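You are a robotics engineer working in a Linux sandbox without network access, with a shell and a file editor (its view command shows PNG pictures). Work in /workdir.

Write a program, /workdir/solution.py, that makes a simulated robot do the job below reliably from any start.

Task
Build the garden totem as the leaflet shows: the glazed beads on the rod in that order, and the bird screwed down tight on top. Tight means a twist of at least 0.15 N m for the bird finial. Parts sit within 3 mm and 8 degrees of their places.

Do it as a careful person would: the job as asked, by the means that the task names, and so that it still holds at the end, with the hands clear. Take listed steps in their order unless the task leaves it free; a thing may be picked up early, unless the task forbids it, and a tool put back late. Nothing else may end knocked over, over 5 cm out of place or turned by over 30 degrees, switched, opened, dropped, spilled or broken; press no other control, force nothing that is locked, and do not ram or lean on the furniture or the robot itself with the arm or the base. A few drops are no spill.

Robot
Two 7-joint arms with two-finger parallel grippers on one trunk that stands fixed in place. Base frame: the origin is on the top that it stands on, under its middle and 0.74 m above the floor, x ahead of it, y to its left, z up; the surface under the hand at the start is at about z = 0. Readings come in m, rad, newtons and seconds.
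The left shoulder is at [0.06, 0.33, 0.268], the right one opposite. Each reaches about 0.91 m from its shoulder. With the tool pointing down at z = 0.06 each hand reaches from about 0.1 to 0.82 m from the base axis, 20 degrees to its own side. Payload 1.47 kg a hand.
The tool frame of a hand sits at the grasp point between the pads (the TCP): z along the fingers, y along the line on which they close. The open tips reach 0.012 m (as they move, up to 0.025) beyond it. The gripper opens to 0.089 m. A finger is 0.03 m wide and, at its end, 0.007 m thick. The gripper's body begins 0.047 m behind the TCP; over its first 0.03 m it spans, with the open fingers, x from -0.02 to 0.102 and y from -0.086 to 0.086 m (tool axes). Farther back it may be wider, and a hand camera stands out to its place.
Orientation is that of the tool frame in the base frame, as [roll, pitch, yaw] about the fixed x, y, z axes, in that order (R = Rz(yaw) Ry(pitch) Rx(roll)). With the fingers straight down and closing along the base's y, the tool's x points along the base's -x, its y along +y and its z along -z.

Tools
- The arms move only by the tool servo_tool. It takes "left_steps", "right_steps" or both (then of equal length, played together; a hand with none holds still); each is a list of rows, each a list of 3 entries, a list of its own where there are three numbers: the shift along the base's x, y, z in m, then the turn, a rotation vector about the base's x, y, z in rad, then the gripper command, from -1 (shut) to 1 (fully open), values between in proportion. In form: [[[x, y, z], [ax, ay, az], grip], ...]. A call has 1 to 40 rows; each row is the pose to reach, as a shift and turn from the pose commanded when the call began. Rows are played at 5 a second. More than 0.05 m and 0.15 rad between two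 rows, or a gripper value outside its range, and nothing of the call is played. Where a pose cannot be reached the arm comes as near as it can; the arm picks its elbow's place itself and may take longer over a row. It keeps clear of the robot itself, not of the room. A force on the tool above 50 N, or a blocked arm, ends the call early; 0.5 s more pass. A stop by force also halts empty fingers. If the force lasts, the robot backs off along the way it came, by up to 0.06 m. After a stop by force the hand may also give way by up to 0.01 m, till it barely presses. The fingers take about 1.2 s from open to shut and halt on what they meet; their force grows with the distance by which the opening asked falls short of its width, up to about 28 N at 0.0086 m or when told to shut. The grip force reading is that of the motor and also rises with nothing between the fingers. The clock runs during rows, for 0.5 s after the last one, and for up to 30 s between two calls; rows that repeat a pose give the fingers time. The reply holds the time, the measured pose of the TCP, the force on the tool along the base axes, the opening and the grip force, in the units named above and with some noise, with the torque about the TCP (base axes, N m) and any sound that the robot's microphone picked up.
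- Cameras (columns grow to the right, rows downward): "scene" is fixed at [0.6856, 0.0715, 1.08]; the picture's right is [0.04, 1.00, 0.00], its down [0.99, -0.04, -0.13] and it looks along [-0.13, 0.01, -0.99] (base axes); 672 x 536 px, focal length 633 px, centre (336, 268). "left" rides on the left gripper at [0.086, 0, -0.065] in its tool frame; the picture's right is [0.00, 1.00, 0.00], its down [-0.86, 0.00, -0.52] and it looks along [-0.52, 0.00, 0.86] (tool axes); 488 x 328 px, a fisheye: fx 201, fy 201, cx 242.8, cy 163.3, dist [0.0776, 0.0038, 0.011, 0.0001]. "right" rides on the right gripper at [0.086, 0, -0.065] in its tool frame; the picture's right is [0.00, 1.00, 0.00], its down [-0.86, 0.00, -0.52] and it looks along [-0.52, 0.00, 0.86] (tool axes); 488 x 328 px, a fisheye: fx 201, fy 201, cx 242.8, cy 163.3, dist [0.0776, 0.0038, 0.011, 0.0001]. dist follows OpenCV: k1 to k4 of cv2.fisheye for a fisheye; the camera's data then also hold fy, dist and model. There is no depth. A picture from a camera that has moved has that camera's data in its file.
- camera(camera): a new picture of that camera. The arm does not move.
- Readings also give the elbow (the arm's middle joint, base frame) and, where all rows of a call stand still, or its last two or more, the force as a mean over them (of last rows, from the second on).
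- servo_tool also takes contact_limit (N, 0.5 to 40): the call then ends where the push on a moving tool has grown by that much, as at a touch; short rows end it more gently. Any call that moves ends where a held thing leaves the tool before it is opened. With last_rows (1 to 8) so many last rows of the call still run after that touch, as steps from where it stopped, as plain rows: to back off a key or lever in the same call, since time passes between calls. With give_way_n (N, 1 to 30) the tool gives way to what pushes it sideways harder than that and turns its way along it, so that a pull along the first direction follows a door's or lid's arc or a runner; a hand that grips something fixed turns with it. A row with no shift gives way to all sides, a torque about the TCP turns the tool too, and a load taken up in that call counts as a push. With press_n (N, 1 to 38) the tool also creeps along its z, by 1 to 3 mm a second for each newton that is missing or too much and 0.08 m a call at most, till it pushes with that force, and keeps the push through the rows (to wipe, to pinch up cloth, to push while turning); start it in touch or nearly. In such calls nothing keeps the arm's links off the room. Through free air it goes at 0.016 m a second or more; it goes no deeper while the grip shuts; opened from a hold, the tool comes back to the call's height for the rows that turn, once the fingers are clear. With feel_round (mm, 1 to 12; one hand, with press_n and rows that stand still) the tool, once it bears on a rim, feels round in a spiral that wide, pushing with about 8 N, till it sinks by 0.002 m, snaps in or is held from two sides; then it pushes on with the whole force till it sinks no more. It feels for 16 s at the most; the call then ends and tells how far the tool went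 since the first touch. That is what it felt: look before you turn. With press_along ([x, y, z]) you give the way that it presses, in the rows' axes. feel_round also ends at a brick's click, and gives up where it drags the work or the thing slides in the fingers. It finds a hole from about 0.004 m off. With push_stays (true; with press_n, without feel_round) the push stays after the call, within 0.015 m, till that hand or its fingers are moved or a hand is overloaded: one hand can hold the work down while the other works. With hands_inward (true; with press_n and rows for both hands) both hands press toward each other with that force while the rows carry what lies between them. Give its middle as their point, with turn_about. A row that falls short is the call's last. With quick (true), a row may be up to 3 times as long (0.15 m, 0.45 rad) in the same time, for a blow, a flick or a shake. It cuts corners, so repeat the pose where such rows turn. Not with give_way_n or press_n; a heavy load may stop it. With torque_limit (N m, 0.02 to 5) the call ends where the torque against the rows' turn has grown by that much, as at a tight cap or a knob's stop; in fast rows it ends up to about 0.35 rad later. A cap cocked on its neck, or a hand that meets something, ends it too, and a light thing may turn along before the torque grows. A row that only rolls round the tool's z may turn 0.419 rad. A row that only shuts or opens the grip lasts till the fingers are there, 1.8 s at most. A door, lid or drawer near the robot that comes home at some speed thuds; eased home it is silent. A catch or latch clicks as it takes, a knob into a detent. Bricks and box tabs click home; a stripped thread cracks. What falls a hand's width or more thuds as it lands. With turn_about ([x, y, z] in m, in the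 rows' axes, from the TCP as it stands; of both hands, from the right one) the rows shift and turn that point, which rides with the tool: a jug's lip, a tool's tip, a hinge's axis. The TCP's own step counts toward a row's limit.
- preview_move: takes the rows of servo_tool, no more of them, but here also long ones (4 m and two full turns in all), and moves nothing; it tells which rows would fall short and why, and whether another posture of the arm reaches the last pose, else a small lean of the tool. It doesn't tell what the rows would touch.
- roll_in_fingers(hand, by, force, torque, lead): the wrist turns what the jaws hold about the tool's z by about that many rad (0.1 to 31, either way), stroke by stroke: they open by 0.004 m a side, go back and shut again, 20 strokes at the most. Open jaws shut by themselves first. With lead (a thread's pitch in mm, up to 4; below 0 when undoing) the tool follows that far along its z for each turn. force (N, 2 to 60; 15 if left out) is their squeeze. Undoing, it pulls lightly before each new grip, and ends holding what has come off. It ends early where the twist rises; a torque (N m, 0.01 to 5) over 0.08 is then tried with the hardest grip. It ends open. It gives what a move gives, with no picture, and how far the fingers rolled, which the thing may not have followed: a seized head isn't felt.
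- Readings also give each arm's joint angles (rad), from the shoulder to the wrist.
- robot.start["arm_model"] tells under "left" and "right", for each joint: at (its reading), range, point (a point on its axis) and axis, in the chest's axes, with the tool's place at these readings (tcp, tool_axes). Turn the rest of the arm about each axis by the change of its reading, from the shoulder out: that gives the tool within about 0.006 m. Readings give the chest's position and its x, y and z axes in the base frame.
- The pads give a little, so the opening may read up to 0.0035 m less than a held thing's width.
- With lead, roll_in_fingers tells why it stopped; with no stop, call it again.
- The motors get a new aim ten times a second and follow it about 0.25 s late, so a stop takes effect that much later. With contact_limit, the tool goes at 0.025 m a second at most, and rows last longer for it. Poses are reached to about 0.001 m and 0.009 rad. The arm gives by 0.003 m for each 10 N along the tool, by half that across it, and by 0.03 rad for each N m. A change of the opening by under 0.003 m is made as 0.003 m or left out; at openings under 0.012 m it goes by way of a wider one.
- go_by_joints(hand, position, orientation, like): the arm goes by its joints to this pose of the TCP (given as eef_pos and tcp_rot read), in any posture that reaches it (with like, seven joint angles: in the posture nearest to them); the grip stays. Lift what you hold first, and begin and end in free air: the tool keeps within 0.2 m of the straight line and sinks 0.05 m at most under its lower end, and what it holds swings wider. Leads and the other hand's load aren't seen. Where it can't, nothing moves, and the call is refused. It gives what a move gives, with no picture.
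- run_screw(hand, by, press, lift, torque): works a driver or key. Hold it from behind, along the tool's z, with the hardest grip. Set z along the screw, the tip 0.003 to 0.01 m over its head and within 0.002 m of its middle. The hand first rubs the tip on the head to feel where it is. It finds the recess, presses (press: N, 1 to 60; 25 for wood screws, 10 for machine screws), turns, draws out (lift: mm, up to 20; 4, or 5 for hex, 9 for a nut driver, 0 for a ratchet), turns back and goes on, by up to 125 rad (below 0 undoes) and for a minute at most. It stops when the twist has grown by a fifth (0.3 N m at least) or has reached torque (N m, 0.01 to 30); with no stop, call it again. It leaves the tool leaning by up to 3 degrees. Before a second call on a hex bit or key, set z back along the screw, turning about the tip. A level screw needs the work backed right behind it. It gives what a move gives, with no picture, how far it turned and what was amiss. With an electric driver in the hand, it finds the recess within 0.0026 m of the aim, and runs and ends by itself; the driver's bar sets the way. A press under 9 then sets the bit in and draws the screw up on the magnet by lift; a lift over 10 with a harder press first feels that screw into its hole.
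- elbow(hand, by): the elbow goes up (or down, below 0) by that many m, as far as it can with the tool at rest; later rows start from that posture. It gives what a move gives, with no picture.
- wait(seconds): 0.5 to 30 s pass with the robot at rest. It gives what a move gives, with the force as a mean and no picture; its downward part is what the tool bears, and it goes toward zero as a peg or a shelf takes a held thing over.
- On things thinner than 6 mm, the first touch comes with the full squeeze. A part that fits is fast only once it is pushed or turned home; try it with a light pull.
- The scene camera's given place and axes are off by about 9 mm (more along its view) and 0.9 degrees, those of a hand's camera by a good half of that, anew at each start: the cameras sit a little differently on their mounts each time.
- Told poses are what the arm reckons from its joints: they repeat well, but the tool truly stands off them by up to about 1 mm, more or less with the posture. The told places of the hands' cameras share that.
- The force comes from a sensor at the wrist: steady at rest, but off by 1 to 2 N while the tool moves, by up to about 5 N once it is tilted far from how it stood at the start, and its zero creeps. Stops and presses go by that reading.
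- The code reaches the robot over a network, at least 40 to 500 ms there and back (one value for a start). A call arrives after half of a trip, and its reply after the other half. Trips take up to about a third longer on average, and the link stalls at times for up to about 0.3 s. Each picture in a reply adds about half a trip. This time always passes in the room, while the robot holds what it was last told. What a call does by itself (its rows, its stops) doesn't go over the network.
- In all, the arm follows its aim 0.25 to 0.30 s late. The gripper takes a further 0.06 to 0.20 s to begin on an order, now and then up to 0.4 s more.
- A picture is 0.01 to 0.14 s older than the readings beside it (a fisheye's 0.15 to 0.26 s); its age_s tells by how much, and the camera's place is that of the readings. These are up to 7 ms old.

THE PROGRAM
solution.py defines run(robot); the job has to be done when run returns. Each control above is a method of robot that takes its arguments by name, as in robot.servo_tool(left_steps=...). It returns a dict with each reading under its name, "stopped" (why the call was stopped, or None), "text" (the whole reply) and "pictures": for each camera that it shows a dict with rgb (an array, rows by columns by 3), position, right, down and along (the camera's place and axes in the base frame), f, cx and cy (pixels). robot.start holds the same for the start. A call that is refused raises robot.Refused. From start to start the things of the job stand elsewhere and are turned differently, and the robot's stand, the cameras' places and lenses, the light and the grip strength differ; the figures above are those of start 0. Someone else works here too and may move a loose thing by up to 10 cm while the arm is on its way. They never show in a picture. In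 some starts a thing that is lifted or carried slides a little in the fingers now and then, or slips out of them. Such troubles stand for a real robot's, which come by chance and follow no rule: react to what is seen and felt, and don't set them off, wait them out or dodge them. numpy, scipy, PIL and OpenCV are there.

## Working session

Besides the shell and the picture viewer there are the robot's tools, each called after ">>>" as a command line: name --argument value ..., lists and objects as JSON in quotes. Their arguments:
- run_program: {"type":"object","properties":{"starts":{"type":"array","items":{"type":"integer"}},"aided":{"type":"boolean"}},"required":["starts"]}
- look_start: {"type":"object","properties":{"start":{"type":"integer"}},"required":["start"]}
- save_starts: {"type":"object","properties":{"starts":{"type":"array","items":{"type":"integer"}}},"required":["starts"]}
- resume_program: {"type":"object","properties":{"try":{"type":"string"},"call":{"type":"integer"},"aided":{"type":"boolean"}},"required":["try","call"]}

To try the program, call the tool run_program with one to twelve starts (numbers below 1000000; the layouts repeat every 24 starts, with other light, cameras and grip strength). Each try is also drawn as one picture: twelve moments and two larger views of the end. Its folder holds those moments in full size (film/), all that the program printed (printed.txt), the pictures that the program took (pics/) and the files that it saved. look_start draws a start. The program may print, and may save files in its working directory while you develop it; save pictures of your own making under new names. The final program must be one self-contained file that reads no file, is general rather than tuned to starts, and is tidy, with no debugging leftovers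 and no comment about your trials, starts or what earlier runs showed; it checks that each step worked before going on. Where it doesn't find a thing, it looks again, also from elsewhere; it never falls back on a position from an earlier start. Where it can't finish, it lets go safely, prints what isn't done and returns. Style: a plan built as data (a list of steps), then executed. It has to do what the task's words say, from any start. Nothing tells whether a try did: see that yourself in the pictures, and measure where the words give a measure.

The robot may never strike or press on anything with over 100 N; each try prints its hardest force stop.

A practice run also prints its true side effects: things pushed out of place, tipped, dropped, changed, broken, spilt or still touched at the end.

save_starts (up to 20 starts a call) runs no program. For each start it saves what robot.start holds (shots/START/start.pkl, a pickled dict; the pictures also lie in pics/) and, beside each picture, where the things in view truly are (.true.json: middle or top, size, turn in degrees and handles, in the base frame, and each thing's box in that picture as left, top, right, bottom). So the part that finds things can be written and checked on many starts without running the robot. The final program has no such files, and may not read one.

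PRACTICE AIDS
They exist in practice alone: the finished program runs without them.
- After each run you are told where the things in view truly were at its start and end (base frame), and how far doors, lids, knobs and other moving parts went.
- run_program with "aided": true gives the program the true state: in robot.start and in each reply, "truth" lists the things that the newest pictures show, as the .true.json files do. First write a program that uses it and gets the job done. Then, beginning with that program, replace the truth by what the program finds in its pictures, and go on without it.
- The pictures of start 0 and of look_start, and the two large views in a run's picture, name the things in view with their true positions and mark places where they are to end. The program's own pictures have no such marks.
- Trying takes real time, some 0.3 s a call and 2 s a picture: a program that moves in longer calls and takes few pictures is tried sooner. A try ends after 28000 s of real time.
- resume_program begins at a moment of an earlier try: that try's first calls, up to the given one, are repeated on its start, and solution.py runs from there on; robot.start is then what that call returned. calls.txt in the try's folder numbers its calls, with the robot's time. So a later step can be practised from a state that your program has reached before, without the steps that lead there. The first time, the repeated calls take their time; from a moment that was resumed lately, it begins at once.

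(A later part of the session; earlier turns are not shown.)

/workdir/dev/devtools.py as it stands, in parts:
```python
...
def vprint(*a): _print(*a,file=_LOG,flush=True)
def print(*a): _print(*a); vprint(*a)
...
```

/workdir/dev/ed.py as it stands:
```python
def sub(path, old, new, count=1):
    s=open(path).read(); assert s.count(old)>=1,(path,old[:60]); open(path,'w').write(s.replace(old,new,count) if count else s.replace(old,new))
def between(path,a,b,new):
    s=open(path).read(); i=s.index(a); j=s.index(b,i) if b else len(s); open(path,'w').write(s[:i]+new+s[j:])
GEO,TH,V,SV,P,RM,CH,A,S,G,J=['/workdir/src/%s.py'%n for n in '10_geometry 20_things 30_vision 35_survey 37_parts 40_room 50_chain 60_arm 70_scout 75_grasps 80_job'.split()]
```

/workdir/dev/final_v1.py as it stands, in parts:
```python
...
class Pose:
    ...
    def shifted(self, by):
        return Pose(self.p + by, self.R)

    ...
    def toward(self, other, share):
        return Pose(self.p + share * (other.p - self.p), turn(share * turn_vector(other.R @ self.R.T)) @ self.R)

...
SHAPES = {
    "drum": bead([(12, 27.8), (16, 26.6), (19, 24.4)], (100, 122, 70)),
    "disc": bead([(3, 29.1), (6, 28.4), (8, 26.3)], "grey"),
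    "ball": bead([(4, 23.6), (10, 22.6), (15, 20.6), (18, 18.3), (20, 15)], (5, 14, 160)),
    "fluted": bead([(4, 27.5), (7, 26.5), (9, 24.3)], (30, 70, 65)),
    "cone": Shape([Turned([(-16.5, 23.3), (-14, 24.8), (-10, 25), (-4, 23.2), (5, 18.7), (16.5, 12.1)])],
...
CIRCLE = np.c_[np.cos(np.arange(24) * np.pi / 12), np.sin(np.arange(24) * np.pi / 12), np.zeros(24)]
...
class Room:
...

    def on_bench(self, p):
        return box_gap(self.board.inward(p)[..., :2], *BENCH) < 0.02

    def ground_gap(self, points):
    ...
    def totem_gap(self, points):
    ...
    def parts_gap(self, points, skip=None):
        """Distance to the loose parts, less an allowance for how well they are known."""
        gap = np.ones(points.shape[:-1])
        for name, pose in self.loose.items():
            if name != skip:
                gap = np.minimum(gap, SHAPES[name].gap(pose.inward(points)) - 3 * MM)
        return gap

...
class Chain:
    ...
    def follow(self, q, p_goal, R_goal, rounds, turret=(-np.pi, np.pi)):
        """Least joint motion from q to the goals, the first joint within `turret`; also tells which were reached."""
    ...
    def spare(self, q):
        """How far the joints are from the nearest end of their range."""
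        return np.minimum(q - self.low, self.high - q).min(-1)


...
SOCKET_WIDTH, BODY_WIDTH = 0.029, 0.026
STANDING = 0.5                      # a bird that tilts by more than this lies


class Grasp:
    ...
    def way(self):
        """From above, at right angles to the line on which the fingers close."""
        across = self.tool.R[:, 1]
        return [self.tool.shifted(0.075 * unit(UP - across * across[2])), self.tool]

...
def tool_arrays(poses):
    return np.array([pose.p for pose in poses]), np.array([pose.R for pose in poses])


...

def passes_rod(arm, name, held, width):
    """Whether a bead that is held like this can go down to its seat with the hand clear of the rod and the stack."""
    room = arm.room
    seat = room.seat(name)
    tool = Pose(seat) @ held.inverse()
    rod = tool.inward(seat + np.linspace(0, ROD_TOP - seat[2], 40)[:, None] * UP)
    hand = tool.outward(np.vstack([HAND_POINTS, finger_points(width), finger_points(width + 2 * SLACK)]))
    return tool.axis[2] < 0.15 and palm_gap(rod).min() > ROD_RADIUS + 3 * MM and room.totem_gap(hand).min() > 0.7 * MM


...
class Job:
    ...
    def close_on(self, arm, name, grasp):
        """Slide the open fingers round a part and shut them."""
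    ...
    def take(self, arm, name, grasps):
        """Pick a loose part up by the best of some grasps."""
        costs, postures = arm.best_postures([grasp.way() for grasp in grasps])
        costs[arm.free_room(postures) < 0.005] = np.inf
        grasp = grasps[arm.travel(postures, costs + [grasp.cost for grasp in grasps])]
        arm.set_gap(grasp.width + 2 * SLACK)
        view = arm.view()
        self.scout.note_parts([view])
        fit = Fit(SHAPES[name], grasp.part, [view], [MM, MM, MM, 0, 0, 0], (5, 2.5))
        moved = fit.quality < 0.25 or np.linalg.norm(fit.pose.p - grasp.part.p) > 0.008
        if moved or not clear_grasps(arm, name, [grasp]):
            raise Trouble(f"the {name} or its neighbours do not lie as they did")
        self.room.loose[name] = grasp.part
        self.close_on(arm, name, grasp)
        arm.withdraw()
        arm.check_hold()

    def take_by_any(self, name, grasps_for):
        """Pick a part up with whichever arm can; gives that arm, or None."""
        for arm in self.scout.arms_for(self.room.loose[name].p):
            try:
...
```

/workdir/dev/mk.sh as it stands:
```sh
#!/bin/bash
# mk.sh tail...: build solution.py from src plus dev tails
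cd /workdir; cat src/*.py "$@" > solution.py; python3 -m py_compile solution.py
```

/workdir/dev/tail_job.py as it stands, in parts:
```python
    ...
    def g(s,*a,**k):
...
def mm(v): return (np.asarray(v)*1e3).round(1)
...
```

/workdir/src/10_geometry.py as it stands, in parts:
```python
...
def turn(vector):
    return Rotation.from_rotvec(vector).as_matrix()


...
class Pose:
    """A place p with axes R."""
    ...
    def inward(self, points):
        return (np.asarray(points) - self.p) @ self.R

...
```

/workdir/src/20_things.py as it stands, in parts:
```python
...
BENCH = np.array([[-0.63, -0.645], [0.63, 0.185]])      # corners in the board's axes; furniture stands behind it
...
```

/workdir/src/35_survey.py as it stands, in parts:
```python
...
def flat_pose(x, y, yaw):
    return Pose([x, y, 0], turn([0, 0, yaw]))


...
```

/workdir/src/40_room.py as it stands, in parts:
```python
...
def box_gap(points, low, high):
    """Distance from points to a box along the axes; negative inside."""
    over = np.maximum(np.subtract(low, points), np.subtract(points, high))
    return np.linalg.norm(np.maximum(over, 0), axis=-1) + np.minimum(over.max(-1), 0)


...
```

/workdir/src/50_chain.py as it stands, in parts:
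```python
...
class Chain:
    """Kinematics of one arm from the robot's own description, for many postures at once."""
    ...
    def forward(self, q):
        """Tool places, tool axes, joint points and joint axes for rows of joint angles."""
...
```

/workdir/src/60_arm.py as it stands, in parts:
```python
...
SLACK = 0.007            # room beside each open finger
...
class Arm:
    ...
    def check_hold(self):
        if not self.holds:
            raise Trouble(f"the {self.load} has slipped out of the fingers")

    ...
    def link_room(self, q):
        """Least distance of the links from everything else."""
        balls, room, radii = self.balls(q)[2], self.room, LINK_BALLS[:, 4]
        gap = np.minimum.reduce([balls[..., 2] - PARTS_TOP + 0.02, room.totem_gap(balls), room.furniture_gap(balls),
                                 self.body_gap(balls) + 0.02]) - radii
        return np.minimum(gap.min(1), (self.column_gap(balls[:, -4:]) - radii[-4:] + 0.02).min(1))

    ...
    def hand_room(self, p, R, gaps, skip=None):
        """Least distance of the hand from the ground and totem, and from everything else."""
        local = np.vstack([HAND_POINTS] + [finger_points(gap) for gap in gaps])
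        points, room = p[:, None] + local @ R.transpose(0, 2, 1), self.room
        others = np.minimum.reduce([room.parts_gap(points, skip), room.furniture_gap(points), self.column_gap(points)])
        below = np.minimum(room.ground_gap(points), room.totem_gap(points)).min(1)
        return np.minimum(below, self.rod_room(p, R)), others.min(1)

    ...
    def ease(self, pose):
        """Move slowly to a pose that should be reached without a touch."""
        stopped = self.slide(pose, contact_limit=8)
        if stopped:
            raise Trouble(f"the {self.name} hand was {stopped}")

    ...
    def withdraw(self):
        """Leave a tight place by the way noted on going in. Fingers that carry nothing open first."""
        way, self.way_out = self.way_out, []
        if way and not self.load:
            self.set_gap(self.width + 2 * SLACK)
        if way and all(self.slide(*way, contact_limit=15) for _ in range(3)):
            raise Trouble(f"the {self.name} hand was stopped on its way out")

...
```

```bash
cd /workdir && cp dev/final_v1.py solution.py; show(){ grep -n -B$2 -A$3 -m$4 "$5" runs/$1/log.txt | cut -c1-230 | sed 's/T=\[[^]]*\]//' ; }; show 034_start221 12 1 1 "cone has slipped"; echo ======; show 034_start221 10 3 1 "stopped in row 4 (left hand): the force on the tool changed by as much as was asked; the commanded pose now lies on the row's line, as far along as the tool got$" | head -20; echo ======; show 034_start226 26 4 1 "sticks on the rod"
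```

```text
345-   [271] go_by r t=528.5 p=[0.5829, -0.1232, 0.1153] F=[0.1, 0.5, 0.2]  gap=0.0617 g=0.0 [ 2.44 -0.83 -2.04  1.83 -0.24  0.89 -1.45] dq=0.03 
346-   [272] servo r t=529.8 p=[0.5831, -0.1233, 0.1157] F=[0.0, 0.8, 0.2]  gap=0.0647 g=0.1   
347-   [273] servo r t=530.9 p=[0.5831, -0.1233, 0.1157] F=[0.1, 0.7, 0.1]  gap=0.0647 g=0.0   
348-   [274] pic 51 right take cone
349-## grasp cone right [19.   -0.52] cost 3.6 prefit q 0.56 [ 0.2  1.1 -0.1]
350-   [275] servo r t=535.2 p=[0.5827, -0.1235, 0.0406] F=[0.3, 0.7, -0.1]  gap=0.0647 g=0.2   
351-   [276] servo r t=537.1 p=[0.5827, -0.1235, 0.0408] F=[0.2, 0.7, 0.8]  gap=0.0495 g=27.3   
352-## gap cone -0.5 miss [-0.4  0.   0.2]
353-   [277] servo r t=540.5 p=[0.5835, -0.1237, 0.1106] F=[-0.1, 1.2, 0.1]  gap=0.0304 g=1.0   heard: thud | stopped in row 3 (right hand): the held thing left the tool; the commanded pose is now the measured
354-## slid cone take cone call 277 [-539.5  189.   620.9] tilt 118
355-   [278] servo r t=541.8 p=[0.5831, -0.1235, 0.1159] F=[0.3, 0.8, 0.1]  gap=0.0 g=22.2   
356-## slid cone take cone call 278 [-1141.2   965.3   278.2] tilt 94
357:Trouble in the step 'put the cone bead on the rod': the cone has slipped out of the fingers
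358-   [279] servo r t=543.8 p=[0.5831, -0.1235, 0.1159] F=[0.2, 0.9, -0.1]  gap=0.0 g=21.9   
======
77-   [68] servo l t=118.0 p=[0.5016, 0.071, 0.0493] F=[0.2, 0.3, 0.3]  gap=0.0548 g=27.0   
78-## gap drum -0.8 miss [-0.2  0.3 -0. ]
79-   [69] servo l t=122.0 p=[0.5022, 0.0712, 0.1242] F=[-0.4, 0.7, -0.9]  gap=0.0535 g=24.8   
80-## slid drum take drum call 69 [12.  -0.3 14.9] tilt 1
81->> set_on_rod drum t=122 call 69
82-   [70] go_by l t=124.8 p=[0.48, 0.0289, 0.2895] F=[-0.2, 0.6, -1.0]  gap=0.0535 g=24.7 [ 1.52 -0.05 -1.06  2.    0.5   1.02  1.32] dq=0.05 
83-   [71] go_by l t=126.3 p=[0.4746, -0.0402, 0.3012] F=[-0.2, 0.4, -1.2]  gap=0.0535 g=24.6 [ 0.85  0.27 -0.46  1.64  0.82  1.43  1.25] dq=0.03 
84-   [72] servo l t=127.4 p=[0.4744, -0.0401, 0.3012] F=[-0.3, 0.7, -1.1]  gap=0.0535 g=24.2   
85-   [73] pic 19 left set_on_rod drum
86-## foot True left q 0.89 err [0.5 1.  0. ] kept [0.3 0.7 0. ]
87:   [74] servo l t=131.6 p=[0.4429, -0.098, 0.2828] F=[-0.6, 1.1, 0.8]  gap=0.0535 g=24.2   stopped in row 4 (left hand): the force on the tool changed by as much as was asked; the commanded pose now lies on 
88-Trouble in the step 'put the drum bead on the rod': the left hand was stopped in row 4 (left hand): the force on the tool changed by as much as was asked; the commanded pose now lies on the row's line, as far along as the tool 
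89-   [75] servo l t=133.4 p=[0.443, -0.098, 0.2828] F=[-0.6, 0.6, 0.2]  gap=0.0535 g=24.4   
90-   [76] servo l t=138.2 p=[0.4748, -0.0407, 0.3007] F=[-0.2, 0.2, -0.9]  gap=0.0535 g=24.8   
======
217-## slid ball set_on_rod ball call 171 [-1.7  0.  -0.1] tilt 8
218-   [172] servo r t=374.0 p=[0.4302, 0.0877, 0.2689] F=[0.0, 0.4, -0.8]  gap=0.0489 g=27.0   
219-   [173] servo r t=376.9 p=[0.4303, 0.0876, 0.2623] F=[-0.4, -0.4, -0.3]  gap=0.0489 g=27.2   stopped in row 10 (right hand): the force on the tool changed by as much as was asked; the commanded pose now 
220-   [174] servo r t=378.5 p=[0.4298, 0.0875, 0.2623] F=[0.1, 0.1, -0.3]  gap=0.0489 g=27.3   stopped in row 4 (right hand): the force on the tool changed by as much as was asked; the commanded pose now lie
221-   [175] servo r t=381.0 p=[0.4296, 0.0871, 0.2569] F=[0.0, 0.4, -0.7]  gap=0.0489 g=27.3   
222-## entered ball calls 14 off [-0.3 -1.6]
223->> lower ball t=381 call 175
224-   [176] servo r t=383.0 p=[0.4305, 0.0873, 0.2445] F=[-0.2, 0.9, -0.9]  gap=0.0483 g=27.2   stopped in row 6 (right hand): the force on the tool changed by as much as was asked; the commanded pose now li
225-   [177] servo r t=384.6 p=[0.43, 0.0875, 0.2419] F=[-0.3, 0.4, -0.9]  gap=0.0483 g=26.4   stopped in row 3 (right hand): the force on the tool changed by as much as was asked; the commanded pose now lie
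226-   [178] servo r t=386.1 p=[0.4303, 0.0876, 0.2424] F=[0.1, 0.3, -0.8]  gap=0.0483 g=26.8   stopped in row 3 (right hand): the force on the tool changed by as much as was asked; the commanded pose now lie
227-   [179] servo r t=387.6 p=[0.4302, 0.0879, 0.2404] F=[-0.3, 0.3, -1.0]  gap=0.0483 g=26.8   stopped in row 3 (right hand): the force on the tool changed by as much as was asked; the commanded pose now l
228-   [180] servo r t=389.1 p=[0.4302, 0.088, 0.2402] F=[-0.5, 0.4, -0.7]  gap=0.0483 g=27.0   stopped in row 3 (right hand): the force on the tool changed by as much as was asked; the commanded pose now li
229-   [181] servo r t=390.5 p=[0.4301, 0.0875, 0.2399] F=[-0.3, 0.5, -0.8]  gap=0.0483 g=26.9   stopped in row 3 (right hand): the force on the tool changed by as much as was asked; the commanded pose now lie
230-   [182] servo r t=392.0 p=[0.4301, 0.0875, 0.2394] F=[0.4, 0.1, -0.8]  gap=0.0483 g=26.2   stopped in row 3 (right hand): the force on the tool changed by as much as was asked; the commanded pose now lie
231-   [183] servo r t=393.5 p=[0.4301, 0.0878, 0.2382] F=[0.1, 0.8, -2.8]  gap=0.0483 g=26.4   stopped in row 3 (right hand): the force on the tool changed by as much as was asked; the commanded pose now li
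232-   [184] servo r t=395.1 p=[0.4302, 0.0879, 0.238] F=[-1.1, 0.1, -1.3]  gap=0.0483 g=26.6   stopped in row 4 (right hand): the force on the tool changed by as much as was asked; the commanded pose now li
233-   [185] servo r t=396.6 p=[0.4301, 0.0878, 0.2378] F=[1.5, 2.9, -1.2]  gap=0.0483 g=26.6   stopped in row 3 (right hand): the force on the tool changed by as much as was asked; the commanded pose now li
234-   [186] servo r t=398.0 p=[0.4301, 0.0883, 0.2364] F=[0.1, 1.0, -2.1]  gap=0.0483 g=26.7   stopped in row 3 (right hand): the force on the tool changed by as much as was asked; the commanded pose now lie
235-   [187] servo r t=399.6 p=[0.4301, 0.0883, 0.2362] F=[-1.4, -0.5, -0.9]  gap=0.0483 g=26.8   stopped in row 3 (right hand): the force on the tool changed by as much as was asked; the commanded pose now l
236-   [188] servo r t=401.1 p=[0.4301, 0.0884, 0.2361] F=[1.0, -1.0, 0.1]  gap=0.0483 g=26.6   stopped in row 3 (right hand): the force on the tool changed by as much as was asked; the commanded pose now lie
237-## slid ball lower ball call 188 [-1.9 -0.6 -1.5] tilt 5
238-   [189] servo r t=402.6 p=[0.4301, 0.0885, 0.2361] F=[0.5, -0.5, -0.3]  gap=0.0483 g=26.6   stopped in row 3 (right hand): the force on the tool changed by as much as was asked; the commanded pose now li
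239-   [190] servo r t=404.3 p=[0.4303, 0.0883, 0.2355] F=[-0.1, -0.1, -1.0]  gap=0.0483 g=26.9   stopped in row 4 (right hand): the force on the tool changed by as much as was asked; the commanded pose now l
240-   [191] servo r t=405.8 p=[0.43, 0.0881, 0.2351] F=[2.4, 3.3, -2.5]  gap=0.0483 g=27.1   stopped in row 4 (right hand): the force on the tool changed by as much as was asked; the commanded pose now lies
241-   [192] servo r t=407.3 p=[0.4302, 0.0882, 0.2345] F=[-1.2, 1.9, -2.1]  gap=0.0483 g=25.8   stopped in row 3 (right hand): the force on the tool changed by as much as was asked; the commanded pose now l
242-   [193] servo r t=408.7 p=[0.4302, 0.0882, 0.2341] F=[-1.0, 1.2, -1.4]  gap=0.0483 g=27.0   stopped in row 3 (right hand): the force on the tool changed by as much as was asked; the commanded pose now lie
243:Trouble in the step 'put the ball bead on the rod': the ball sticks on the rod
244-   [194] servo r t=410.8 p=[0.4302, 0.0882, 0.2342] F=[-0.7, 0.5, -1.3]  gap=0.0483 g=26.6   
245-   [195] servo r t=416.8 p=[0.3582, 0.0701, 0.3008] F=[0.1, 0.5, -0.8]  gap=0.0483 g=26.7   
246->> put_down ball t=417 call 195
247-   [196] go_by r t=419.5 p=[0.4207, -0.0033, 0.2429] F=[0.0, 0.4, -1.0]  gap=0.0483 g=26.4 [-1.38  0.35  2.32  2.44 -1.33  0.79 -1.42] dq=0.10 
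```

```bash
cd /workdir && cat src/10_geometry.py | sed -n 1,200p | grep -nE "CIRCLE|def |^[A-Z]" | head -50; sed -n '/def follow/,/def postures/p' src/50_chain.py; cat > dev/t_carry.py <<'E'
import sys,pickle,glob,numpy as np
exec(''.join(open(f).read() for f in sorted(glob.glob('src/*.py'))))
rows=[]
for f in sorted(sum((glob.glob(f'runs/{n}*/log.pkl') for n in sys.argv[1:]),[])):
    log,T,calls,S=pickle.load(open(f,'rb'))
    B=Pose(T['board']['centre'][:2]+[0],turn([0,0,np.radians(T['board']['yaw']+180)]))
    if B.inward(np.array(T['foot']['centre']))[1]>0: B=B@flat_pose(0,0,np.pi)
    C={h:Chain(S['arm_model'][h],np.array(S['chest position'])) for h in('left','right')}
    last=dict(S); worst=[]
    for n,name,k,rep in calls:
        if name=='go_by_joints':
            h=k['hand']
            if last[h+'_grip_force']>15 and last[h+'_finger_gap']>0.015:
                a,b=np.array(last[h+'_joint angles']),np.array(rep[h+'_joint angles'])
                p=C[h].forward(a+np.linspace(0,1,20)[:,None]*(b-a))[0]
                d=-box_gap(B.inward(p)[:,:2],*BENCH)
                worst.append((d[0],d.min()))
        last.update(rep)
    w=np.array(worst); rows.append(w)
    print(f.split('/')[1],len(w),[f'{a*100:.0f}>{b*100:.0f}' for a,b in w if b<0.06])
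w=np.vstack(rows); print(len(w),'legs; off bench',(w[:,1]<0).sum(),'within 4 cm',(w[:,1]<0.04).sum(),'within 8',(w[:,1]<0.08).sum())
E
python dev/t_carry.py 028 031 034
```

```text
3:The things are found by their colours and placed by fitting their outlines to pictures from the hand cameras, which are
15:UP = np.array([0.0, 0.0, 1.0])
16:MM = 0.001
29:def unit(v):
34:def turn(vector):
38:def turn_vector(matrix):
42:def roll_pitch_yaw(R):
48:def angle_between(a, b):
52:def swing(a, b):
60:def grid(xs, ys, zs):
64:def spread_directions(count):
71:def leaning(heading, lean):
81:    def __init__(self, p, R=np.eye(3)):
84:    def __matmul__(self, other):
87:    def inverse(self):
90:    def shifted(self, by):
93:    def backed(self, distance):
96:    def outward(self, points):
99:    def inward(self, points):
102:    def toward(self, other, share):
106:    def axis(self):
110:    def tilt(self):
    def follow(self, q, p_goal, R_goal, rounds, turret=(-np.pi, np.pi)):
        """Least joint motion from q to the goals, the first joint within `turret`; also tells which were reached."""
        q = q.copy()
        for k in range(rounds + 1):
            p, R, points, axes = self.forward(q)
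            miss = np.hstack([p_goal - p, 0.3 * turn_vector(R_goal @ R.transpose(0, 2, 1))])
            if k == rounds:
                return q, np.linalg.norm(miss, axis=1) < 0.5 * MM
            J = np.concatenate([np.cross(axes, p[:, None] - points), 0.3 * axes], 2)
            J[(q[:, 0] <= turret[0]) | (q[:, 0] >= turret[1]), 0] = 0
            step = (J @ np.linalg.solve(J.transpose(0, 2, 1) @ J + 1e-4 * np.eye(6), miss[..., None]))[..., 0]
            q += step * np.minimum(1, 0.4 / np.maximum(np.abs(step).max(1, keepdims=True), 1e-9))
            q[:, :6] = np.clip(q[:, :6], self.low[:6], self.high[:6])
            q[:, 0] = np.clip(q[:, 0], *turret)

    def postures(self, poses, near, turret):
028_start141 14 ['1>1', '1>1']
028_start170 10 ['6>6', '2>2', '3>3']
028_start172 11 ['3>2']
028_start174 9 ['5>5', '5>5']
028_start177 12 ['4>4', '2>2', '3>3', '6>6', '5>5']
028_start179 12 ['1>1', '5>5', '2>2', '4>4']
028_start180 10 []
028_start183 14 ['2>2', '2>2', '6>6']
028_start185 13 ['5>5', '2>2']
028_start186 11 ['5>5']
028_start187 13 ['3>3', '5>5', '3>3', '5>5', '6>6']
028_start190 15 ['4>4', '5>5', '3>3']
031_start192 12 ['3>1', '4>4', '2>2']
031_start193 13 []
031_start194 10 ['6>6', '2>2', '10>1']
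031_start195 19 ['2>2', '5>5', '3>2', '2>2']
031_start196 14 ['3>2']
031_start197 13 ['6>3', '4>4']
031_start198 11 ['5>5', '5>5']
031_start199 24 ['2>2', '5>5', '6>5', '6>6']
031_start200 12 ['5>5', '4>4']
031_start201 12 ['4>4', '1>1', '6>6', '5>5']
031_start202 13 ['2>2']
031_start203 20 ['2>1', '5>5', '2>2', '4>4']
034_start221 8 ['5>5']
034_start226 16 ['3>3']
034_start227 12 ['2>1', '5>5', '2>2', '4>4']
353 legs; off bench 0 within 4 cm 34 within 8 96
```

```bash
cd /workdir && grep -n "^CIRCLE" src/*.py; cp -r src dev/src_v1; python - <<'E'
exec(open('dev/ed.py').read())
sub(G,'''STANDING = 0.5                      # a bird that tilts by more than this lies
''','''STANDING = 0.5                      # a bird that tilts by more than this lies
EDGE_ROOM = 0.09                    # a part is better not held up nearer than this to the bench's edge
''')
sub(G,'''def passes_rod(arm, name, held, width):''','''def way_from_edge(arm, grasp):
    """For a part near the bench's edge, a way up that leads in over a free stretch of the board, if there is one."""
    room, name, above = arm.room, arm.load, grasp.way()[0]
    raised, shares = grasp.tool.toward(above, 0.25), np.linspace(0, 1, 5)
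    shifts = np.vstack([np.zeros(3)] + [length * CIRCLE for length in (0.02, 0.04, 0.06, 0.08)])
    costs = np.maximum(EDGE_ROOM - room.edge_gap(grasp.part.p + shifts), 0) + 0.3 * np.linalg.norm(shifts, axis=1)
    for k in np.argsort(costs)[:(costs < costs[0]).sum()]:
        end = above.shifted(shifts[k])
        track = grasp.part.p + np.outer(shares[1:], shifts[k])
        p, R = tool_arrays([raised.toward(end, share) for share in shares[1:]])
        q, reached = arm.chain.follow(np.tile(arm.q, (len(p), 1)), p, R, 8)
        beside = np.minimum(room.parts_gap(track, name), room.totem_gap(track)) - SHAPES[name].bound
        free = np.minimum.reduce([beside, arm.link_room(q), *arm.hand_room(p, R, [grasp.width + 2 * SLACK], name)])
        if (reached & (arm.chain.spare(q) > 0.1) & (free > 0.01)).all():
            return raised, end


def passes_rod(arm, name, held, width):''')
sub(RM,'''    def on_bench(self, p):
        return box_gap(self.board.inward(p)[..., :2], *BENCH) < 0.02
''','''    def edge_gap(self, p):
        """How far inside the bench's edge a point lies."""
        return -box_gap(self.board.inward(p)[..., :2], *BENCH)

    def on_bench(self, p):
        return self.edge_gap(p) > -0.02
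''')
sub(J,'''        self.close_on(arm, name, grasp)
        arm.withdraw()
        arm.check_hold()
''','''        self.close_on(arm, name, grasp)
        if way := way_from_edge(arm, grasp):
            arm.ease(way[0])
            arm.way_out = [way[1]]
        arm.withdraw()
        arm.check_hold()
''')
s=open('dev/devtools.py').read()
E
python --version; grep -n ":=" dev/final_v1.py | head -3
cat >> dev/tail_job.py <<'E'
_wfe=way_from_edge
def way_from_edge(arm,g):
    t=time.process_time(); w=_wfe(arm,g); e=arm.room.edge_gap(g.part.p)
    if e<EDGE_ROOM: vprint('## edge',arm.load,'%.0f'%(e*1e3),'->',w and ('%.0f'%(1e3*arm.room.edge_gap((w[1]@g.held).p)),mm(w[1].p-g.tool.p)),'cpu %.2f'%(time.process_time()-t))
    return w
E
dev/mk.sh dev/devtools.py dev/tail_job.py; sed -n '/    def withdraw/,/def let_go/p' src/60_arm.py
```

```text
src/35_survey.py:20:CIRCLE = np.c_[np.cos(np.arange(24) * np.pi / 12), np.sin(np.arange(24) * np.pi / 12), np.zeros(24)]
Python 3.13.15
    def withdraw(self):
        """Leave a tight place by the way noted on going in. Fingers that carry nothing open first."""
        way, self.way_out = self.way_out, []
        if way and not self.load:
            self.set_gap(self.width + 2 * SLACK)
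        if way and all(self.slide(*way, contact_limit=15) for _ in range(3)):
            raise Trouble(f"the {self.name} hand was stopped on its way out")

    def let_go(self, *way_out):
```

>>> run_program --starts '[221,192,199,185,227,224,179,201]' --aided true

```text
start 221: the program ran to its end; ended at 919 s after 472 calls; force stops 0; side effects: none; picture: runs/035_start221/film.png
truly, at the start (base frame, m): ribbed drum bead middle [0.5, 0.068, 0.031], turned 127.0 degrees; disc bead middle [0.584, -0.282, 0.02], turned 110.0 degrees; ball bead middle [0.499, -0.302, 0.032], turned 2.0 degrees; fluted bead middle [0.473, 0.184, 0.021], turned -21.0 degrees; cone bead middle [0.583, -0.125, 0.029], turned -8.0 degrees; barrel bead middle [0.572, -0.403, 0.025], turned -125.0 degrees; bird finial middle [0.349, 0.073, 0.026], turned 47.0 degrees; lozenge bead middle [0.385, -0.355, 0.029], turned 90.0 degrees; totem foot middle [0.435, -0.11, 0.12], turned 90.0 degrees; garden totem leaflet middle [0.176, -0.009, 0.133], turned 92.0 degrees; totem ware board middle [0.455, -0.11, 0.006], turned 90.0 degrees
truly, at the end (base frame, m): ribbed drum bead middle [0.437, -0.109, 0.063], turned -20.0 degrees; disc bead middle [0.436, -0.109, 0.09], turned 128.0 degrees; ball bead middle [0.436, -0.109, 0.118], turned -76.0 degrees; fluted bead middle [0.436, -0.11, 0.147], turned -147.0 degrees; cone bead middle [0.436, -0.108, 0.172], turned 25.0 degrees; barrel bead middle [0.436, -0.109, 0.202], turned -93.0 degrees; bird finial middle [0.436, -0.11, 0.242], turned 85.0 degrees
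Trouble in the step 'put the ball bead on the rod': the ball has slipped out of the fingers
Trouble in the step 'put the barrel bead on the rod': the right hand was stopped in row 3 (right hand): the force on the tool changed by as much as was asked; the commanded pose now lies on the row's line, as far along as the tool got
Trouble in the step 'screw the bird down tight': the bird is not to be made out in the fingers
The totem is built and the bird is tight.
t 918.8 calls 471 pics 65 cpu 37

start 192: the program ran to its end; ended at 1007 s after 487 calls; force stops 0; side effects: none; picture: runs/035_start192/film.png
truly, at the start (base frame, m): ribbed drum bead middle [0.613, 0.242, 0.026], turned -73.0 degrees; disc bead middle [0.532, -0.253, 0.02], turned -142.0 degrees; ball bead middle [0.28, -0.08, 0.023], turned -84.0 degrees; fluted bead middle [0.492, 0.288, 0.021], turned 75.0 degrees; cone bead middle [0.61, 0.093, 0.024], turned -113.0 degrees; barrel bead middle [0.404, -0.075, 0.025], turned 92.0 degrees; bird finial middle [0.391, 0.366, 0.015], turned 44.0 degrees; lozenge bead middle [0.385, -0.205, 0.029], turned 90.0 degrees; garden totem leaflet middle [0.165, 0.035, 0.133], turned 91.0 degrees; totem foot middle [0.435, 0.04, 0.12], turned 90.0 degrees
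truly, at the end (base frame, m): ribbed drum bead middle [0.435, 0.039, 0.063], turned 135.0 degrees; disc bead middle [0.434, 0.039, 0.09], turned 171.0 degrees; ball bead middle [0.435, 0.04, 0.118], turned 59.0 degrees; fluted bead middle [0.435, 0.039, 0.147], turned 44.0 degrees; cone bead middle [0.435, 0.039, 0.172], turned -162.0 degrees; barrel bead middle [0.434, 0.04, 0.202], turned 103.0 degrees; bird finial middle [0.435, 0.04, 0.242], turned 103.0 degrees
Trouble in the step 'put the ball bead on the rod': the ball sticks on the rod
The totem is built and the bird is tight.
t 1007.0 calls 486 pics 62 cpu 36

start 199: the program ran to its end; ended at 955 s after 449 calls; force stops 0; side effects: none; picture: runs/035_start199/film.png
truly, at the start (base frame, m): ribbed drum bead middle [0.613, 0.266, 0.026], turned -57.0 degrees; disc bead middle [0.585, -0.085, 0.02], turned -114.0 degrees; ball bead middle [0.331, -0.029, 0.032], turned 102.0 degrees; fluted bead middle [0.55, 0.061, 0.021], turned 92.0 degrees; cone bead middle [0.58, 0.385, 0.029], turned -87.0 degrees; barrel bead middle [0.524, -0.25, 0.017], turned 166.0 degrees; bird finial middle [0.394, 0.384, 0.026], turned 174.0 degrees; totem foot middle [0.435, 0.09, 0.12], turned 90.0 degrees; totem ware board middle [0.455, 0.09, 0.006], turned 90.0 degrees; lozenge bead middle [0.385, -0.155, 0.029], turned 90.0 degrees; garden totem leaflet middle [0.187, 0.012, 0.133], turned 89.0 degrees
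truly, at the end (base frame, m): ribbed drum bead middle [0.436, 0.09, 0.063], turned 129.0 degrees; disc bead middle [0.436, 0.091, 0.09], turned -115.0 degrees; ball bead middle [0.436, 0.09, 0.118], turned 42.0 degrees; fluted bead middle [0.436, 0.09, 0.147], turned -85.0 degrees; cone bead middle [0.436, 0.09, 0.172], turned -103.0 degrees; barrel bead middle [0.436, 0.091, 0.202], turned 123.0 degrees; bird finial middle [0.435, 0.091, 0.242], turned -38.0 degrees
Trouble in the step 'put the drum bead on the rod': the drum has slipped out of the fingers
The totem is built and the bird is tight.
t 955.2 calls 444 pics 61 cpu 30

start 185: the program ran to its end; ended at 872 s after 440 calls; force stops 0; side effects: none; picture: runs/035_start185/film.png
truly, at the start (base frame, m): ribbed drum bead middle [0.35, 0.146, 0.031], turned -168.0 degrees; disc bead middle [0.586, -0.205, 0.02], turned -135.0 degrees; ball bead middle [0.35, -0.173, 0.032], turned -177.0 degrees; fluted bead middle [0.613, -0.017, 0.016], turned 153.0 degrees; cone bead middle [0.345, 0.291, 0.029], turned -33.0 degrees; barrel bead middle [0.562, -0.094, 0.025], turned 176.0 degrees; bird finial middle [0.464, 0.277, 0.026], turned 71.0 degrees; totem foot middle [0.435, -0.01, 0.12], turned 90.0 degrees; totem ware board middle [0.455, -0.01, 0.006], turned 90.0 degrees; garden totem leaflet middle [0.176, 0.032, 0.133], turned 91.0 degrees; lozenge bead middle [0.385, -0.255, 0.029], turned 90.0 degrees
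truly, at the end (base frame, m): ribbed drum bead middle [0.434, -0.009, 0.063], turned -138.0 degrees; disc bead middle [0.436, -0.009, 0.09], turned 17.0 degrees; ball bead middle [0.436, -0.009, 0.118], turned 123.0 degrees; fluted bead middle [0.435, -0.009, 0.147], turned 133.0 degrees; cone bead middle [0.436, -0.01, 0.172], turned -63.0 degrees; barrel bead middle [0.436, -0.009, 0.202], turned 176.0 degrees; bird finial middle [0.435, -0.01, 0.242], turned 87.0 degrees
Trouble in the step 'put the disc bead on the rod': the right arm was stopped (right hand): the held thing left the tool; the commanded pose is now the measured one
The totem is built and the bird is tight.
t 872.2 calls 440 pics 61 cpu 38

start 227: the program ran to its end; ended at 818 s after 419 calls; force stops 0; side effects: none; picture: runs/035_start227/film.png
truly, at the start (base frame, m): ribbed drum bead middle [0.615, 0.367, 0.026], turned -36.0 degrees; disc bead middle [0.494, -0.2, 0.02], turned -175.0 degrees; ball bead middle [0.593, -0.154, 0.032], turned 84.0 degrees; fluted bead middle [0.484, 0.392, 0.021], turned -108.0 degrees; cone bead middle [0.611, 0.181, 0.024], turned 111.0 degrees; barrel bead middle [0.472, -0.113, 0.025], turned -140.0 degrees; bird finial middle [0.581, 0.065, 0.026], turned -31.0 degrees; lozenge bead middle [0.385, -0.155, 0.029], turned 90.0 degrees; totem foot middle [0.435, 0.09, 0.12], turned 90.0 degrees; totem ware board middle [0.455, 0.09, 0.006], turned 90.0 degrees; garden totem leaflet middle [0.185, 0.015, 0.133], turned 87.0 degrees
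truly, at the end (base frame, m): ribbed drum bead middle [0.435, 0.09, 0.063], turned -27.0 degrees; disc bead middle [0.435, 0.09, 0.09], turned 155.0 degrees; ball bead middle [0.435, 0.089, 0.118], turned 94.0 degrees; fluted bead middle [0.436, 0.089, 0.147], turned -153.0 degrees; cone bead middle [0.436, 0.09, 0.172], turned 123.0 degrees; barrel bead middle [0.436, 0.089, 0.202], turned 119.0 degrees; bird finial middle [0.436, 0.09, 0.242], turned 126.0 degrees
The totem is built and the bird is tight.
t 818.3 calls 419 pics 52 cpu 27

start 224: the program ran to its end; ended at 853 s after 432 calls; force stops 0; side effects: none; picture: runs/035_start224/film.png
truly, at the start (base frame, m): ribbed drum bead middle [0.773, -0.218, 0.025], turned -167.0 degrees; disc bead middle [0.324, -0.341, 0.02], turned -168.0 degrees; ball bead middle [0.544, -0.317, 0.032], turned 135.0 degrees; fluted bead middle [0.688, -0.32, 0.021], turned 135.0 degrees; cone bead middle [0.645, -0.14, 0.029], turned -168.0 degrees; barrel bead middle [0.183, -0.309, 0.025], turned 83.0 degrees; bird finial middle [0.761, -0.136, 0.02], turned -32.0 degrees; garden totem leaflet middle [0.46, 0.124, 0.133], turned -2.0 degrees; totem foot middle [0.44, -0.185, 0.12], turned 0.0 degrees; totem ware board middle [0.44, -0.205, 0.006], turned 0.0 degrees; lozenge bead middle [0.195, -0.135, 0.029], turned 0.0 degrees
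truly, at the end (base frame, m): ribbed drum bead middle [0.442, -0.186, 0.063], turned 150.0 degrees; disc bead middle [0.441, -0.185, 0.09], turned -168.0 degrees; ball bead middle [0.441, -0.186, 0.118], turned 105.0 degrees; fluted bead middle [0.441, -0.187, 0.147], turned 152.0 degrees; cone bead middle [0.441, -0.185, 0.172], turned -168.0 degrees; barrel bead middle [0.441, -0.185, 0.202], turned 129.0 degrees; bird finial middle [0.441, -0.186, 0.242], turned -167.0 degrees; garden totem leaflet middle [0.46, 0.124, 0.133], turned -2.0 degrees
The totem is built and the bird is tight.
t 852.6 calls 432 pics 58 cpu 38

start 179: the program ran to its end; ended at 911 s after 478 calls; force stops 0; side effects: none; picture: runs/035_start179/film.png
truly, at the start (base frame, m): ribbed drum bead middle [0.615, 0.367, 0.026], turned -36.0 degrees; disc bead middle [0.494, -0.2, 0.02], turned -175.0 degrees; ball bead middle [0.593, -0.154, 0.032], turned 85.0 degrees; fluted bead middle [0.484, 0.392, 0.021], turned -108.0 degrees; cone bead middle [0.611, 0.181, 0.024], turned 112.0 degrees; barrel bead middle [0.472, -0.113, 0.025], turned -140.0 degrees; bird finial middle [0.581, 0.065, 0.026], turned -31.0 degrees; lozenge bead middle [0.385, -0.155, 0.029], turned 90.0 degrees; garden totem leaflet middle [0.185, 0.015, 0.133], turned 87.0 degrees; totem foot middle [0.435, 0.09, 0.12], turned 90.0 degrees; totem ware board middle [0.455, 0.09, 0.006], turned 90.0 degrees
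truly, at the end (base frame, m): ribbed drum bead middle [0.436, 0.091, 0.063], turned -26.0 degrees; disc bead middle [0.436, 0.091, 0.09], turned -170.0 degrees; ball bead middle [0.436, 0.091, 0.118], turned 83.0 degrees; fluted bead middle [0.436, 0.091, 0.147], turned -152.0 degrees; cone bead middle [0.436, 0.09, 0.172], turned 135.0 degrees; barrel bead middle [0.436, 0.091, 0.202], turned -66.0 degrees; bird finial middle [0.436, 0.091, 0.242], turned 97.0 degrees
Trouble in the step 'put the ball bead on the rod': the ball sticks on the rod
The totem is built and the bird is tight.
t 911.0 calls 476 pics 59 cpu 34

start 201: the program ran to its end; ended at 834 s after 421 calls; force stops 0; side effects: none; picture: runs/035_start201/film.png
truly, at the start (base frame, m): ribbed drum bead middle [0.338, 0.343, 0.031], turned 130.0 degrees; disc bead middle [0.692, 0.358, 0.016], turned 90.0 degrees; ball bead middle [0.693, 0.213, 0.032], turned -130.0 degrees; fluted bead middle [0.284, 0.249, 0.021], turned 123.0 degrees; cone bead middle [0.458, 0.331, 0.029], turned -165.0 degrees; barrel bead middle [0.559, 0.341, 0.025], turned 153.0 degrees; bird finial middle [0.402, 0.167, 0.026], turned 35.0 degrees; garden totem leaflet middle [0.597, -0.114, 0.133], turned 177.0 degrees; totem foot middle [0.56, 0.185, 0.12], turned 180.0 degrees; totem ware board middle [0.56, 0.205, 0.006], turned 180.0 degrees; lozenge bead middle [0.805, 0.135, 0.029], turned 180.0 degrees
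truly, at the end (base frame, m): ribbed drum bead middle [0.561, 0.185, 0.063], turned -79.0 degrees; disc bead middle [0.561, 0.186, 0.09], turned 27.0 degrees; ball bead middle [0.56, 0.186, 0.118], turned -130.0 degrees; fluted bead middle [0.56, 0.186, 0.147], turned -147.0 degrees; cone bead middle [0.56, 0.186, 0.172], turned -124.0 degrees; barrel bead middle [0.56, 0.186, 0.202], turned 167.0 degrees; bird finial middle [0.56, 0.185, 0.242], turned 38.0 degrees; garden totem leaflet middle [0.597, -0.114, 0.133], turned 177.0 degrees
The totem is built and the bird is tight.
t 833.6 calls 421 pics 56 cpu 31
```

```bash
cd /workdir && for d in runs/035_*; do echo "== $d"; grep -hE "^## edge" $d/log.txt; done; echo; show(){ grep -n -B$2 -A$3 -m$4 "$5" runs/$1/log.txt | cut -c1-150 | sed 's/T=\[[^]]*\]//' ; }; show 035_start199 5 0 1 "drum has slipped"; grep -A60 "drum has slipped" runs/035_start199/log.txt | grep -m1 "## locate"; show 035_start185 5 0 1 "^Trouble";  grep -A60 "^Trouble" runs/035_start185/log.txt | grep -m1 "## locate"; for s in 192 179; do echo; awk '/>> take ball/{f=1} f&&/^(##|>>|Trouble)/{print substr($0,1,130)} /sticks/{exit}' runs/035_start$s/log.txt; done
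```

```text
== runs/035_start179
## edge drum 25 -> ('77', array([-52.8, -11. ,  73.8])) cpu 0.01
## edge ball 47 -> ('84', array([-36.3,   1.3,  74.9])) cpu 0.01
## edge cone 28 -> ('88', array([-59.2,  -7.6,  74.6])) cpu 0.01
## edge bird 59 -> ('93', array([-34.1, -20.3,  75. ])) cpu 0.04
== runs/035_start185
## edge disc 54 -> ('92', array([-38.6, -10.4,  75. ])) cpu 0.01
## edge disc 85 -> None cpu 0.00
## edge fluted 26 -> ('40', array([-14.1, -14.1,  75. ])) cpu 0.22
## edge barrel 77 -> ('97', array([-19.3,   5.2,  75. ])) cpu 0.01
== runs/035_start192
## edge drum 27 -> ('86', array([-58.2,  -5.9,  74.7])) cpu 0.01
## edge cone 30 -> ('90', array([-60.,   0.,  75.])) cpu 0.01
== runs/035_start199
## edge drum 29 -> ('89', array([-60.,   0.,  75.])) cpu 0.01
## edge drum 33 -> ('85', array([-52. , -12.9,  73.4])) cpu 0.01
## edge disc 54 -> ('93', array([-38.6, -10.4,  75. ])) cpu 0.01
## edge cone 61 -> ('100', array([-38.6,  10.4,  75. ])) cpu 0.01
== runs/035_start201
## edge drum 49 -> ('89', array([  0., -40.,  75.])) cpu 0.01
## edge disc 32 -> ('75', array([ -7.2, -42.5,  72.9])) cpu 0.01
## edge cone 60 -> ('95', array([ 20. , -34.6,  75. ])) cpu 0.01
## edge barrel 50 -> ('90', array([  0., -40.,  75.])) cpu 0.01
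== runs/035_start221
## edge disc 58 -> ('86', array([-28.3,  28.3,  75. ])) cpu 0.08
## edge cone 58 -> ('93', array([-34.6, -20. ,  75. ])) cpu 0.03
## edge barrel 90 -> None cpu 0.00
== runs/035_start224
## edge disc 48 -> ('88', array([ 0., 40., 75.])) cpu 0.01
## edge ball 72 -> ('92', array([ 5.2, 19.3, 75. ])) cpu 0.01
## edge fluted 70 -> ('90', array([ 0., 20., 75.])) cpu 0.01
## edge barrel 78 -> ('95', array([-10. ,  17.3,  75. ])) cpu 0.01
== runs/035_start227
## edge drum 24 -> ('86', array([-62. , -49.7,  74. ])) cpu 0.01
## edge ball 49 -> ('89', array([-40.,   0.,  75.])) cpu 0.01
## edge cone 28 -> ('88', array([-60.,   0.,  75.])) cpu 0.01

74-   [63] servo l t=124.2 p=[0.6108, 0.2645, 0.0549] F=[1.3, -0.4, -1.1]  gap=0.0564 g=26.8   
75-   [64] servo l t=126.8 p=[0.5872, 0.2653, 0.078] F=[1.3, -0.5, 1.6]  gap=0.0 g=18.1   stopped in row 2 (left hand): the held t
76-## slid drum take drum call 64 [ 3.7  2.4 45.2] tilt 3
77-   [65] servo l t=130.0 p=[0.5514, 0.2647, 0.1112] F=[1.2, -0.4, 0.6]  gap=0.0 g=20.7   
78-## slid drum take drum call 65 [-10.9   0.7  91.7] tilt 3
79:Trouble in the step 'put the drum bead on the rod': the drum has slipped out of the fingers
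## locate drum [0.6089 0.2676 0.0278] err [ 0.9 -1.4  0.8] tilt 24 23
124-## slid disc take disc call 101 [ 3.3 -0.2  5.6] tilt 1
125-   [102] servo r t=186.9 p=[0.5483, -0.218, 0.1143] F=[0.2, 0.5, -0.7]  gap=0.0563 g=25.3   
126->> set_on_rod disc t=187 call 102
127-   [103] go_by r t=188.7 p=[0.4717, -0.0747, 0.2938] F=[0.5, 0.4, 0.2]  gap=0.0281 g=1.7 [ 2.13 -0.53 -1.62  1.87  0.16  1.26
128-## slid disc set_on_rod disc call 103 [231.6  -2.9 109.9] tilt 88
129:Trouble in the step 'put the disc bead on the rod': the right arm was stopped (right hand): the held thing left the tool; the commanded pose is no
## locate disc [ 0.5547 -0.2339  0.0193] err [-0.3  0.1 -0.7] tilt 0 180

>> take ball t=272 call 137
## grasp ball left [11.   -1.31] cost 3.7 prefit q 0.83 [ 0.2 -1.1 -0.1]
## gap ball -0.0 miss [0.3 0.4 0.2]
## slid ball take ball call 144 [ 0.1  0.1 -0.6] tilt 9
>> set_on_rod ball t=289 call 144
## slid ball set_on_rod ball call 145 [0.5 0.  5.7] tilt 174
## foot True left q 0.42 err [1.1 0.1 0. ] kept [ 0.5 -0.8  0. ]
## slid ball set_on_rod ball call 153 [ 2.8 -0.3  5.7] tilt 174
## entered ball calls 25 off [3.5 5.6]
>> lower ball t=340 call 169
Trouble in the step 'put the ball bead on the rod': the ball sticks on the rod

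>> take ball t=244 call 133
## grasp ball right [13.   -1.05] cost 0.6 prefit q 0.89 [0.6 0.3 0.5]
## gap ball 1.2 miss [0.1 0.2 0.2]
## edge ball 47 -> ('84', array([-36.3,   1.3,  74.9])) cpu 0.01
## slid ball take ball call 141 [-0.7  0.2  0.1] tilt -10
>> set_on_rod ball t=263 call 142
## slid ball set_on_rod ball call 143 [-0.6  0.3 -0.1] tilt 12
## foot False right q 0.03 err [-0.9 -1.9  0. ] kept [-0.4 -0.7  0. ]
>> seek t=266 call 145
## [146] go_by_joints REFUSED it found no way there; nothing moved [ 1.61  0.28 -0.74  1.59  0.23  1.36 -1.91]
## slid ball seek call 146 [-0.1 -0.4  0.6] tilt -7
## slid ball seek call 147 [-0.1  0.3  0.3] tilt -12
## seek q 0.68 [ 0.3 -0.1  0. ]
## slid ball set_on_rod ball call 156 [-0.2  0.3  1.5] tilt 12
## slid ball set_on_rod ball call 162 [ 2.3 -0.6  0.6] tilt 13
## entered ball calls 30 off [-1.1 -4.5]
>> lower ball t=314 call 172
## slid ball lower ball call 177 [ 2.9 -0.3  0.4] tilt 8
## slid ball lower ball call 187 [ 3.5 -0.1 -0.6] tilt 4
Trouble in the step 'put the ball bead on the rod': the ball sticks on the rod
```

```bash
cd /workdir && dev/mk.sh && cp solution.py dev/final_v2.py && wc -l solution.py && awk 'length>120{print FILENAME": "FNR": "length}' solution.py; diff dev/final_v1.py solution.py; grep -nE "truth|pickle|vprint|open\(" solution.py
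```

```text
1918 solution.py
611a612,615
>     def edge_gap(self, p):
>         """How far inside the bench's edge a point lies."""
>         return -box_gap(self.board.inward(p)[..., :2], *BENCH)
> 
613c617
<         return box_gap(self.board.inward(p)[..., :2], *BENCH) < 0.02
---
>         return self.edge_gap(p) > -0.02
1344a1349
> EDGE_ROOM = 0.09                    # a part is better not held up nearer than this to the bench's edge
1446a1452,1468
> def way_from_edge(arm, grasp):
>     """For a part near the bench's edge, a way up that leads in over a free stretch of the board, if there is one."""
>     room, name, above = arm.room, arm.load, grasp.way()[0]
>     raised, shares = grasp.tool.toward(above, 0.25), np.linspace(0, 1, 5)
>     shifts = np.vstack([np.zeros(3)] + [length * CIRCLE for length in (0.02, 0.04, 0.06, 0.08)])
>     costs = np.maximum(EDGE_ROOM - room.edge_gap(grasp.part.p + shifts), 0) + 0.3 * np.linalg.norm(shifts, axis=1)
>     for k in np.argsort(costs)[:(costs < costs[0]).sum()]:
>         end = above.shifted(shifts[k])
>         track = grasp.part.p + np.outer(shares[1:], shifts[k])
>         p, R = tool_arrays([raised.toward(end, share) for share in shares[1:]])
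>         q, reached = arm.chain.follow(np.tile(arm.q, (len(p), 1)), p, R, 8)
>         beside = np.minimum(room.parts_gap(track, name), room.totem_gap(track)) - SHAPES[name].bound
>         free = np.minimum.reduce([beside, arm.link_room(q), *arm.hand_room(p, R, [grasp.width + 2 * SLACK], name)])
>         if (reached & (arm.chain.spare(q) > 0.1) & (free > 0.01)).all():
>             return raised, end
> 
> 
1615a1638,1640
>         if way := way_from_edge(arm, grasp):
>             arm.ease(way[0])
>             arm.way_out = [way[1]]
```

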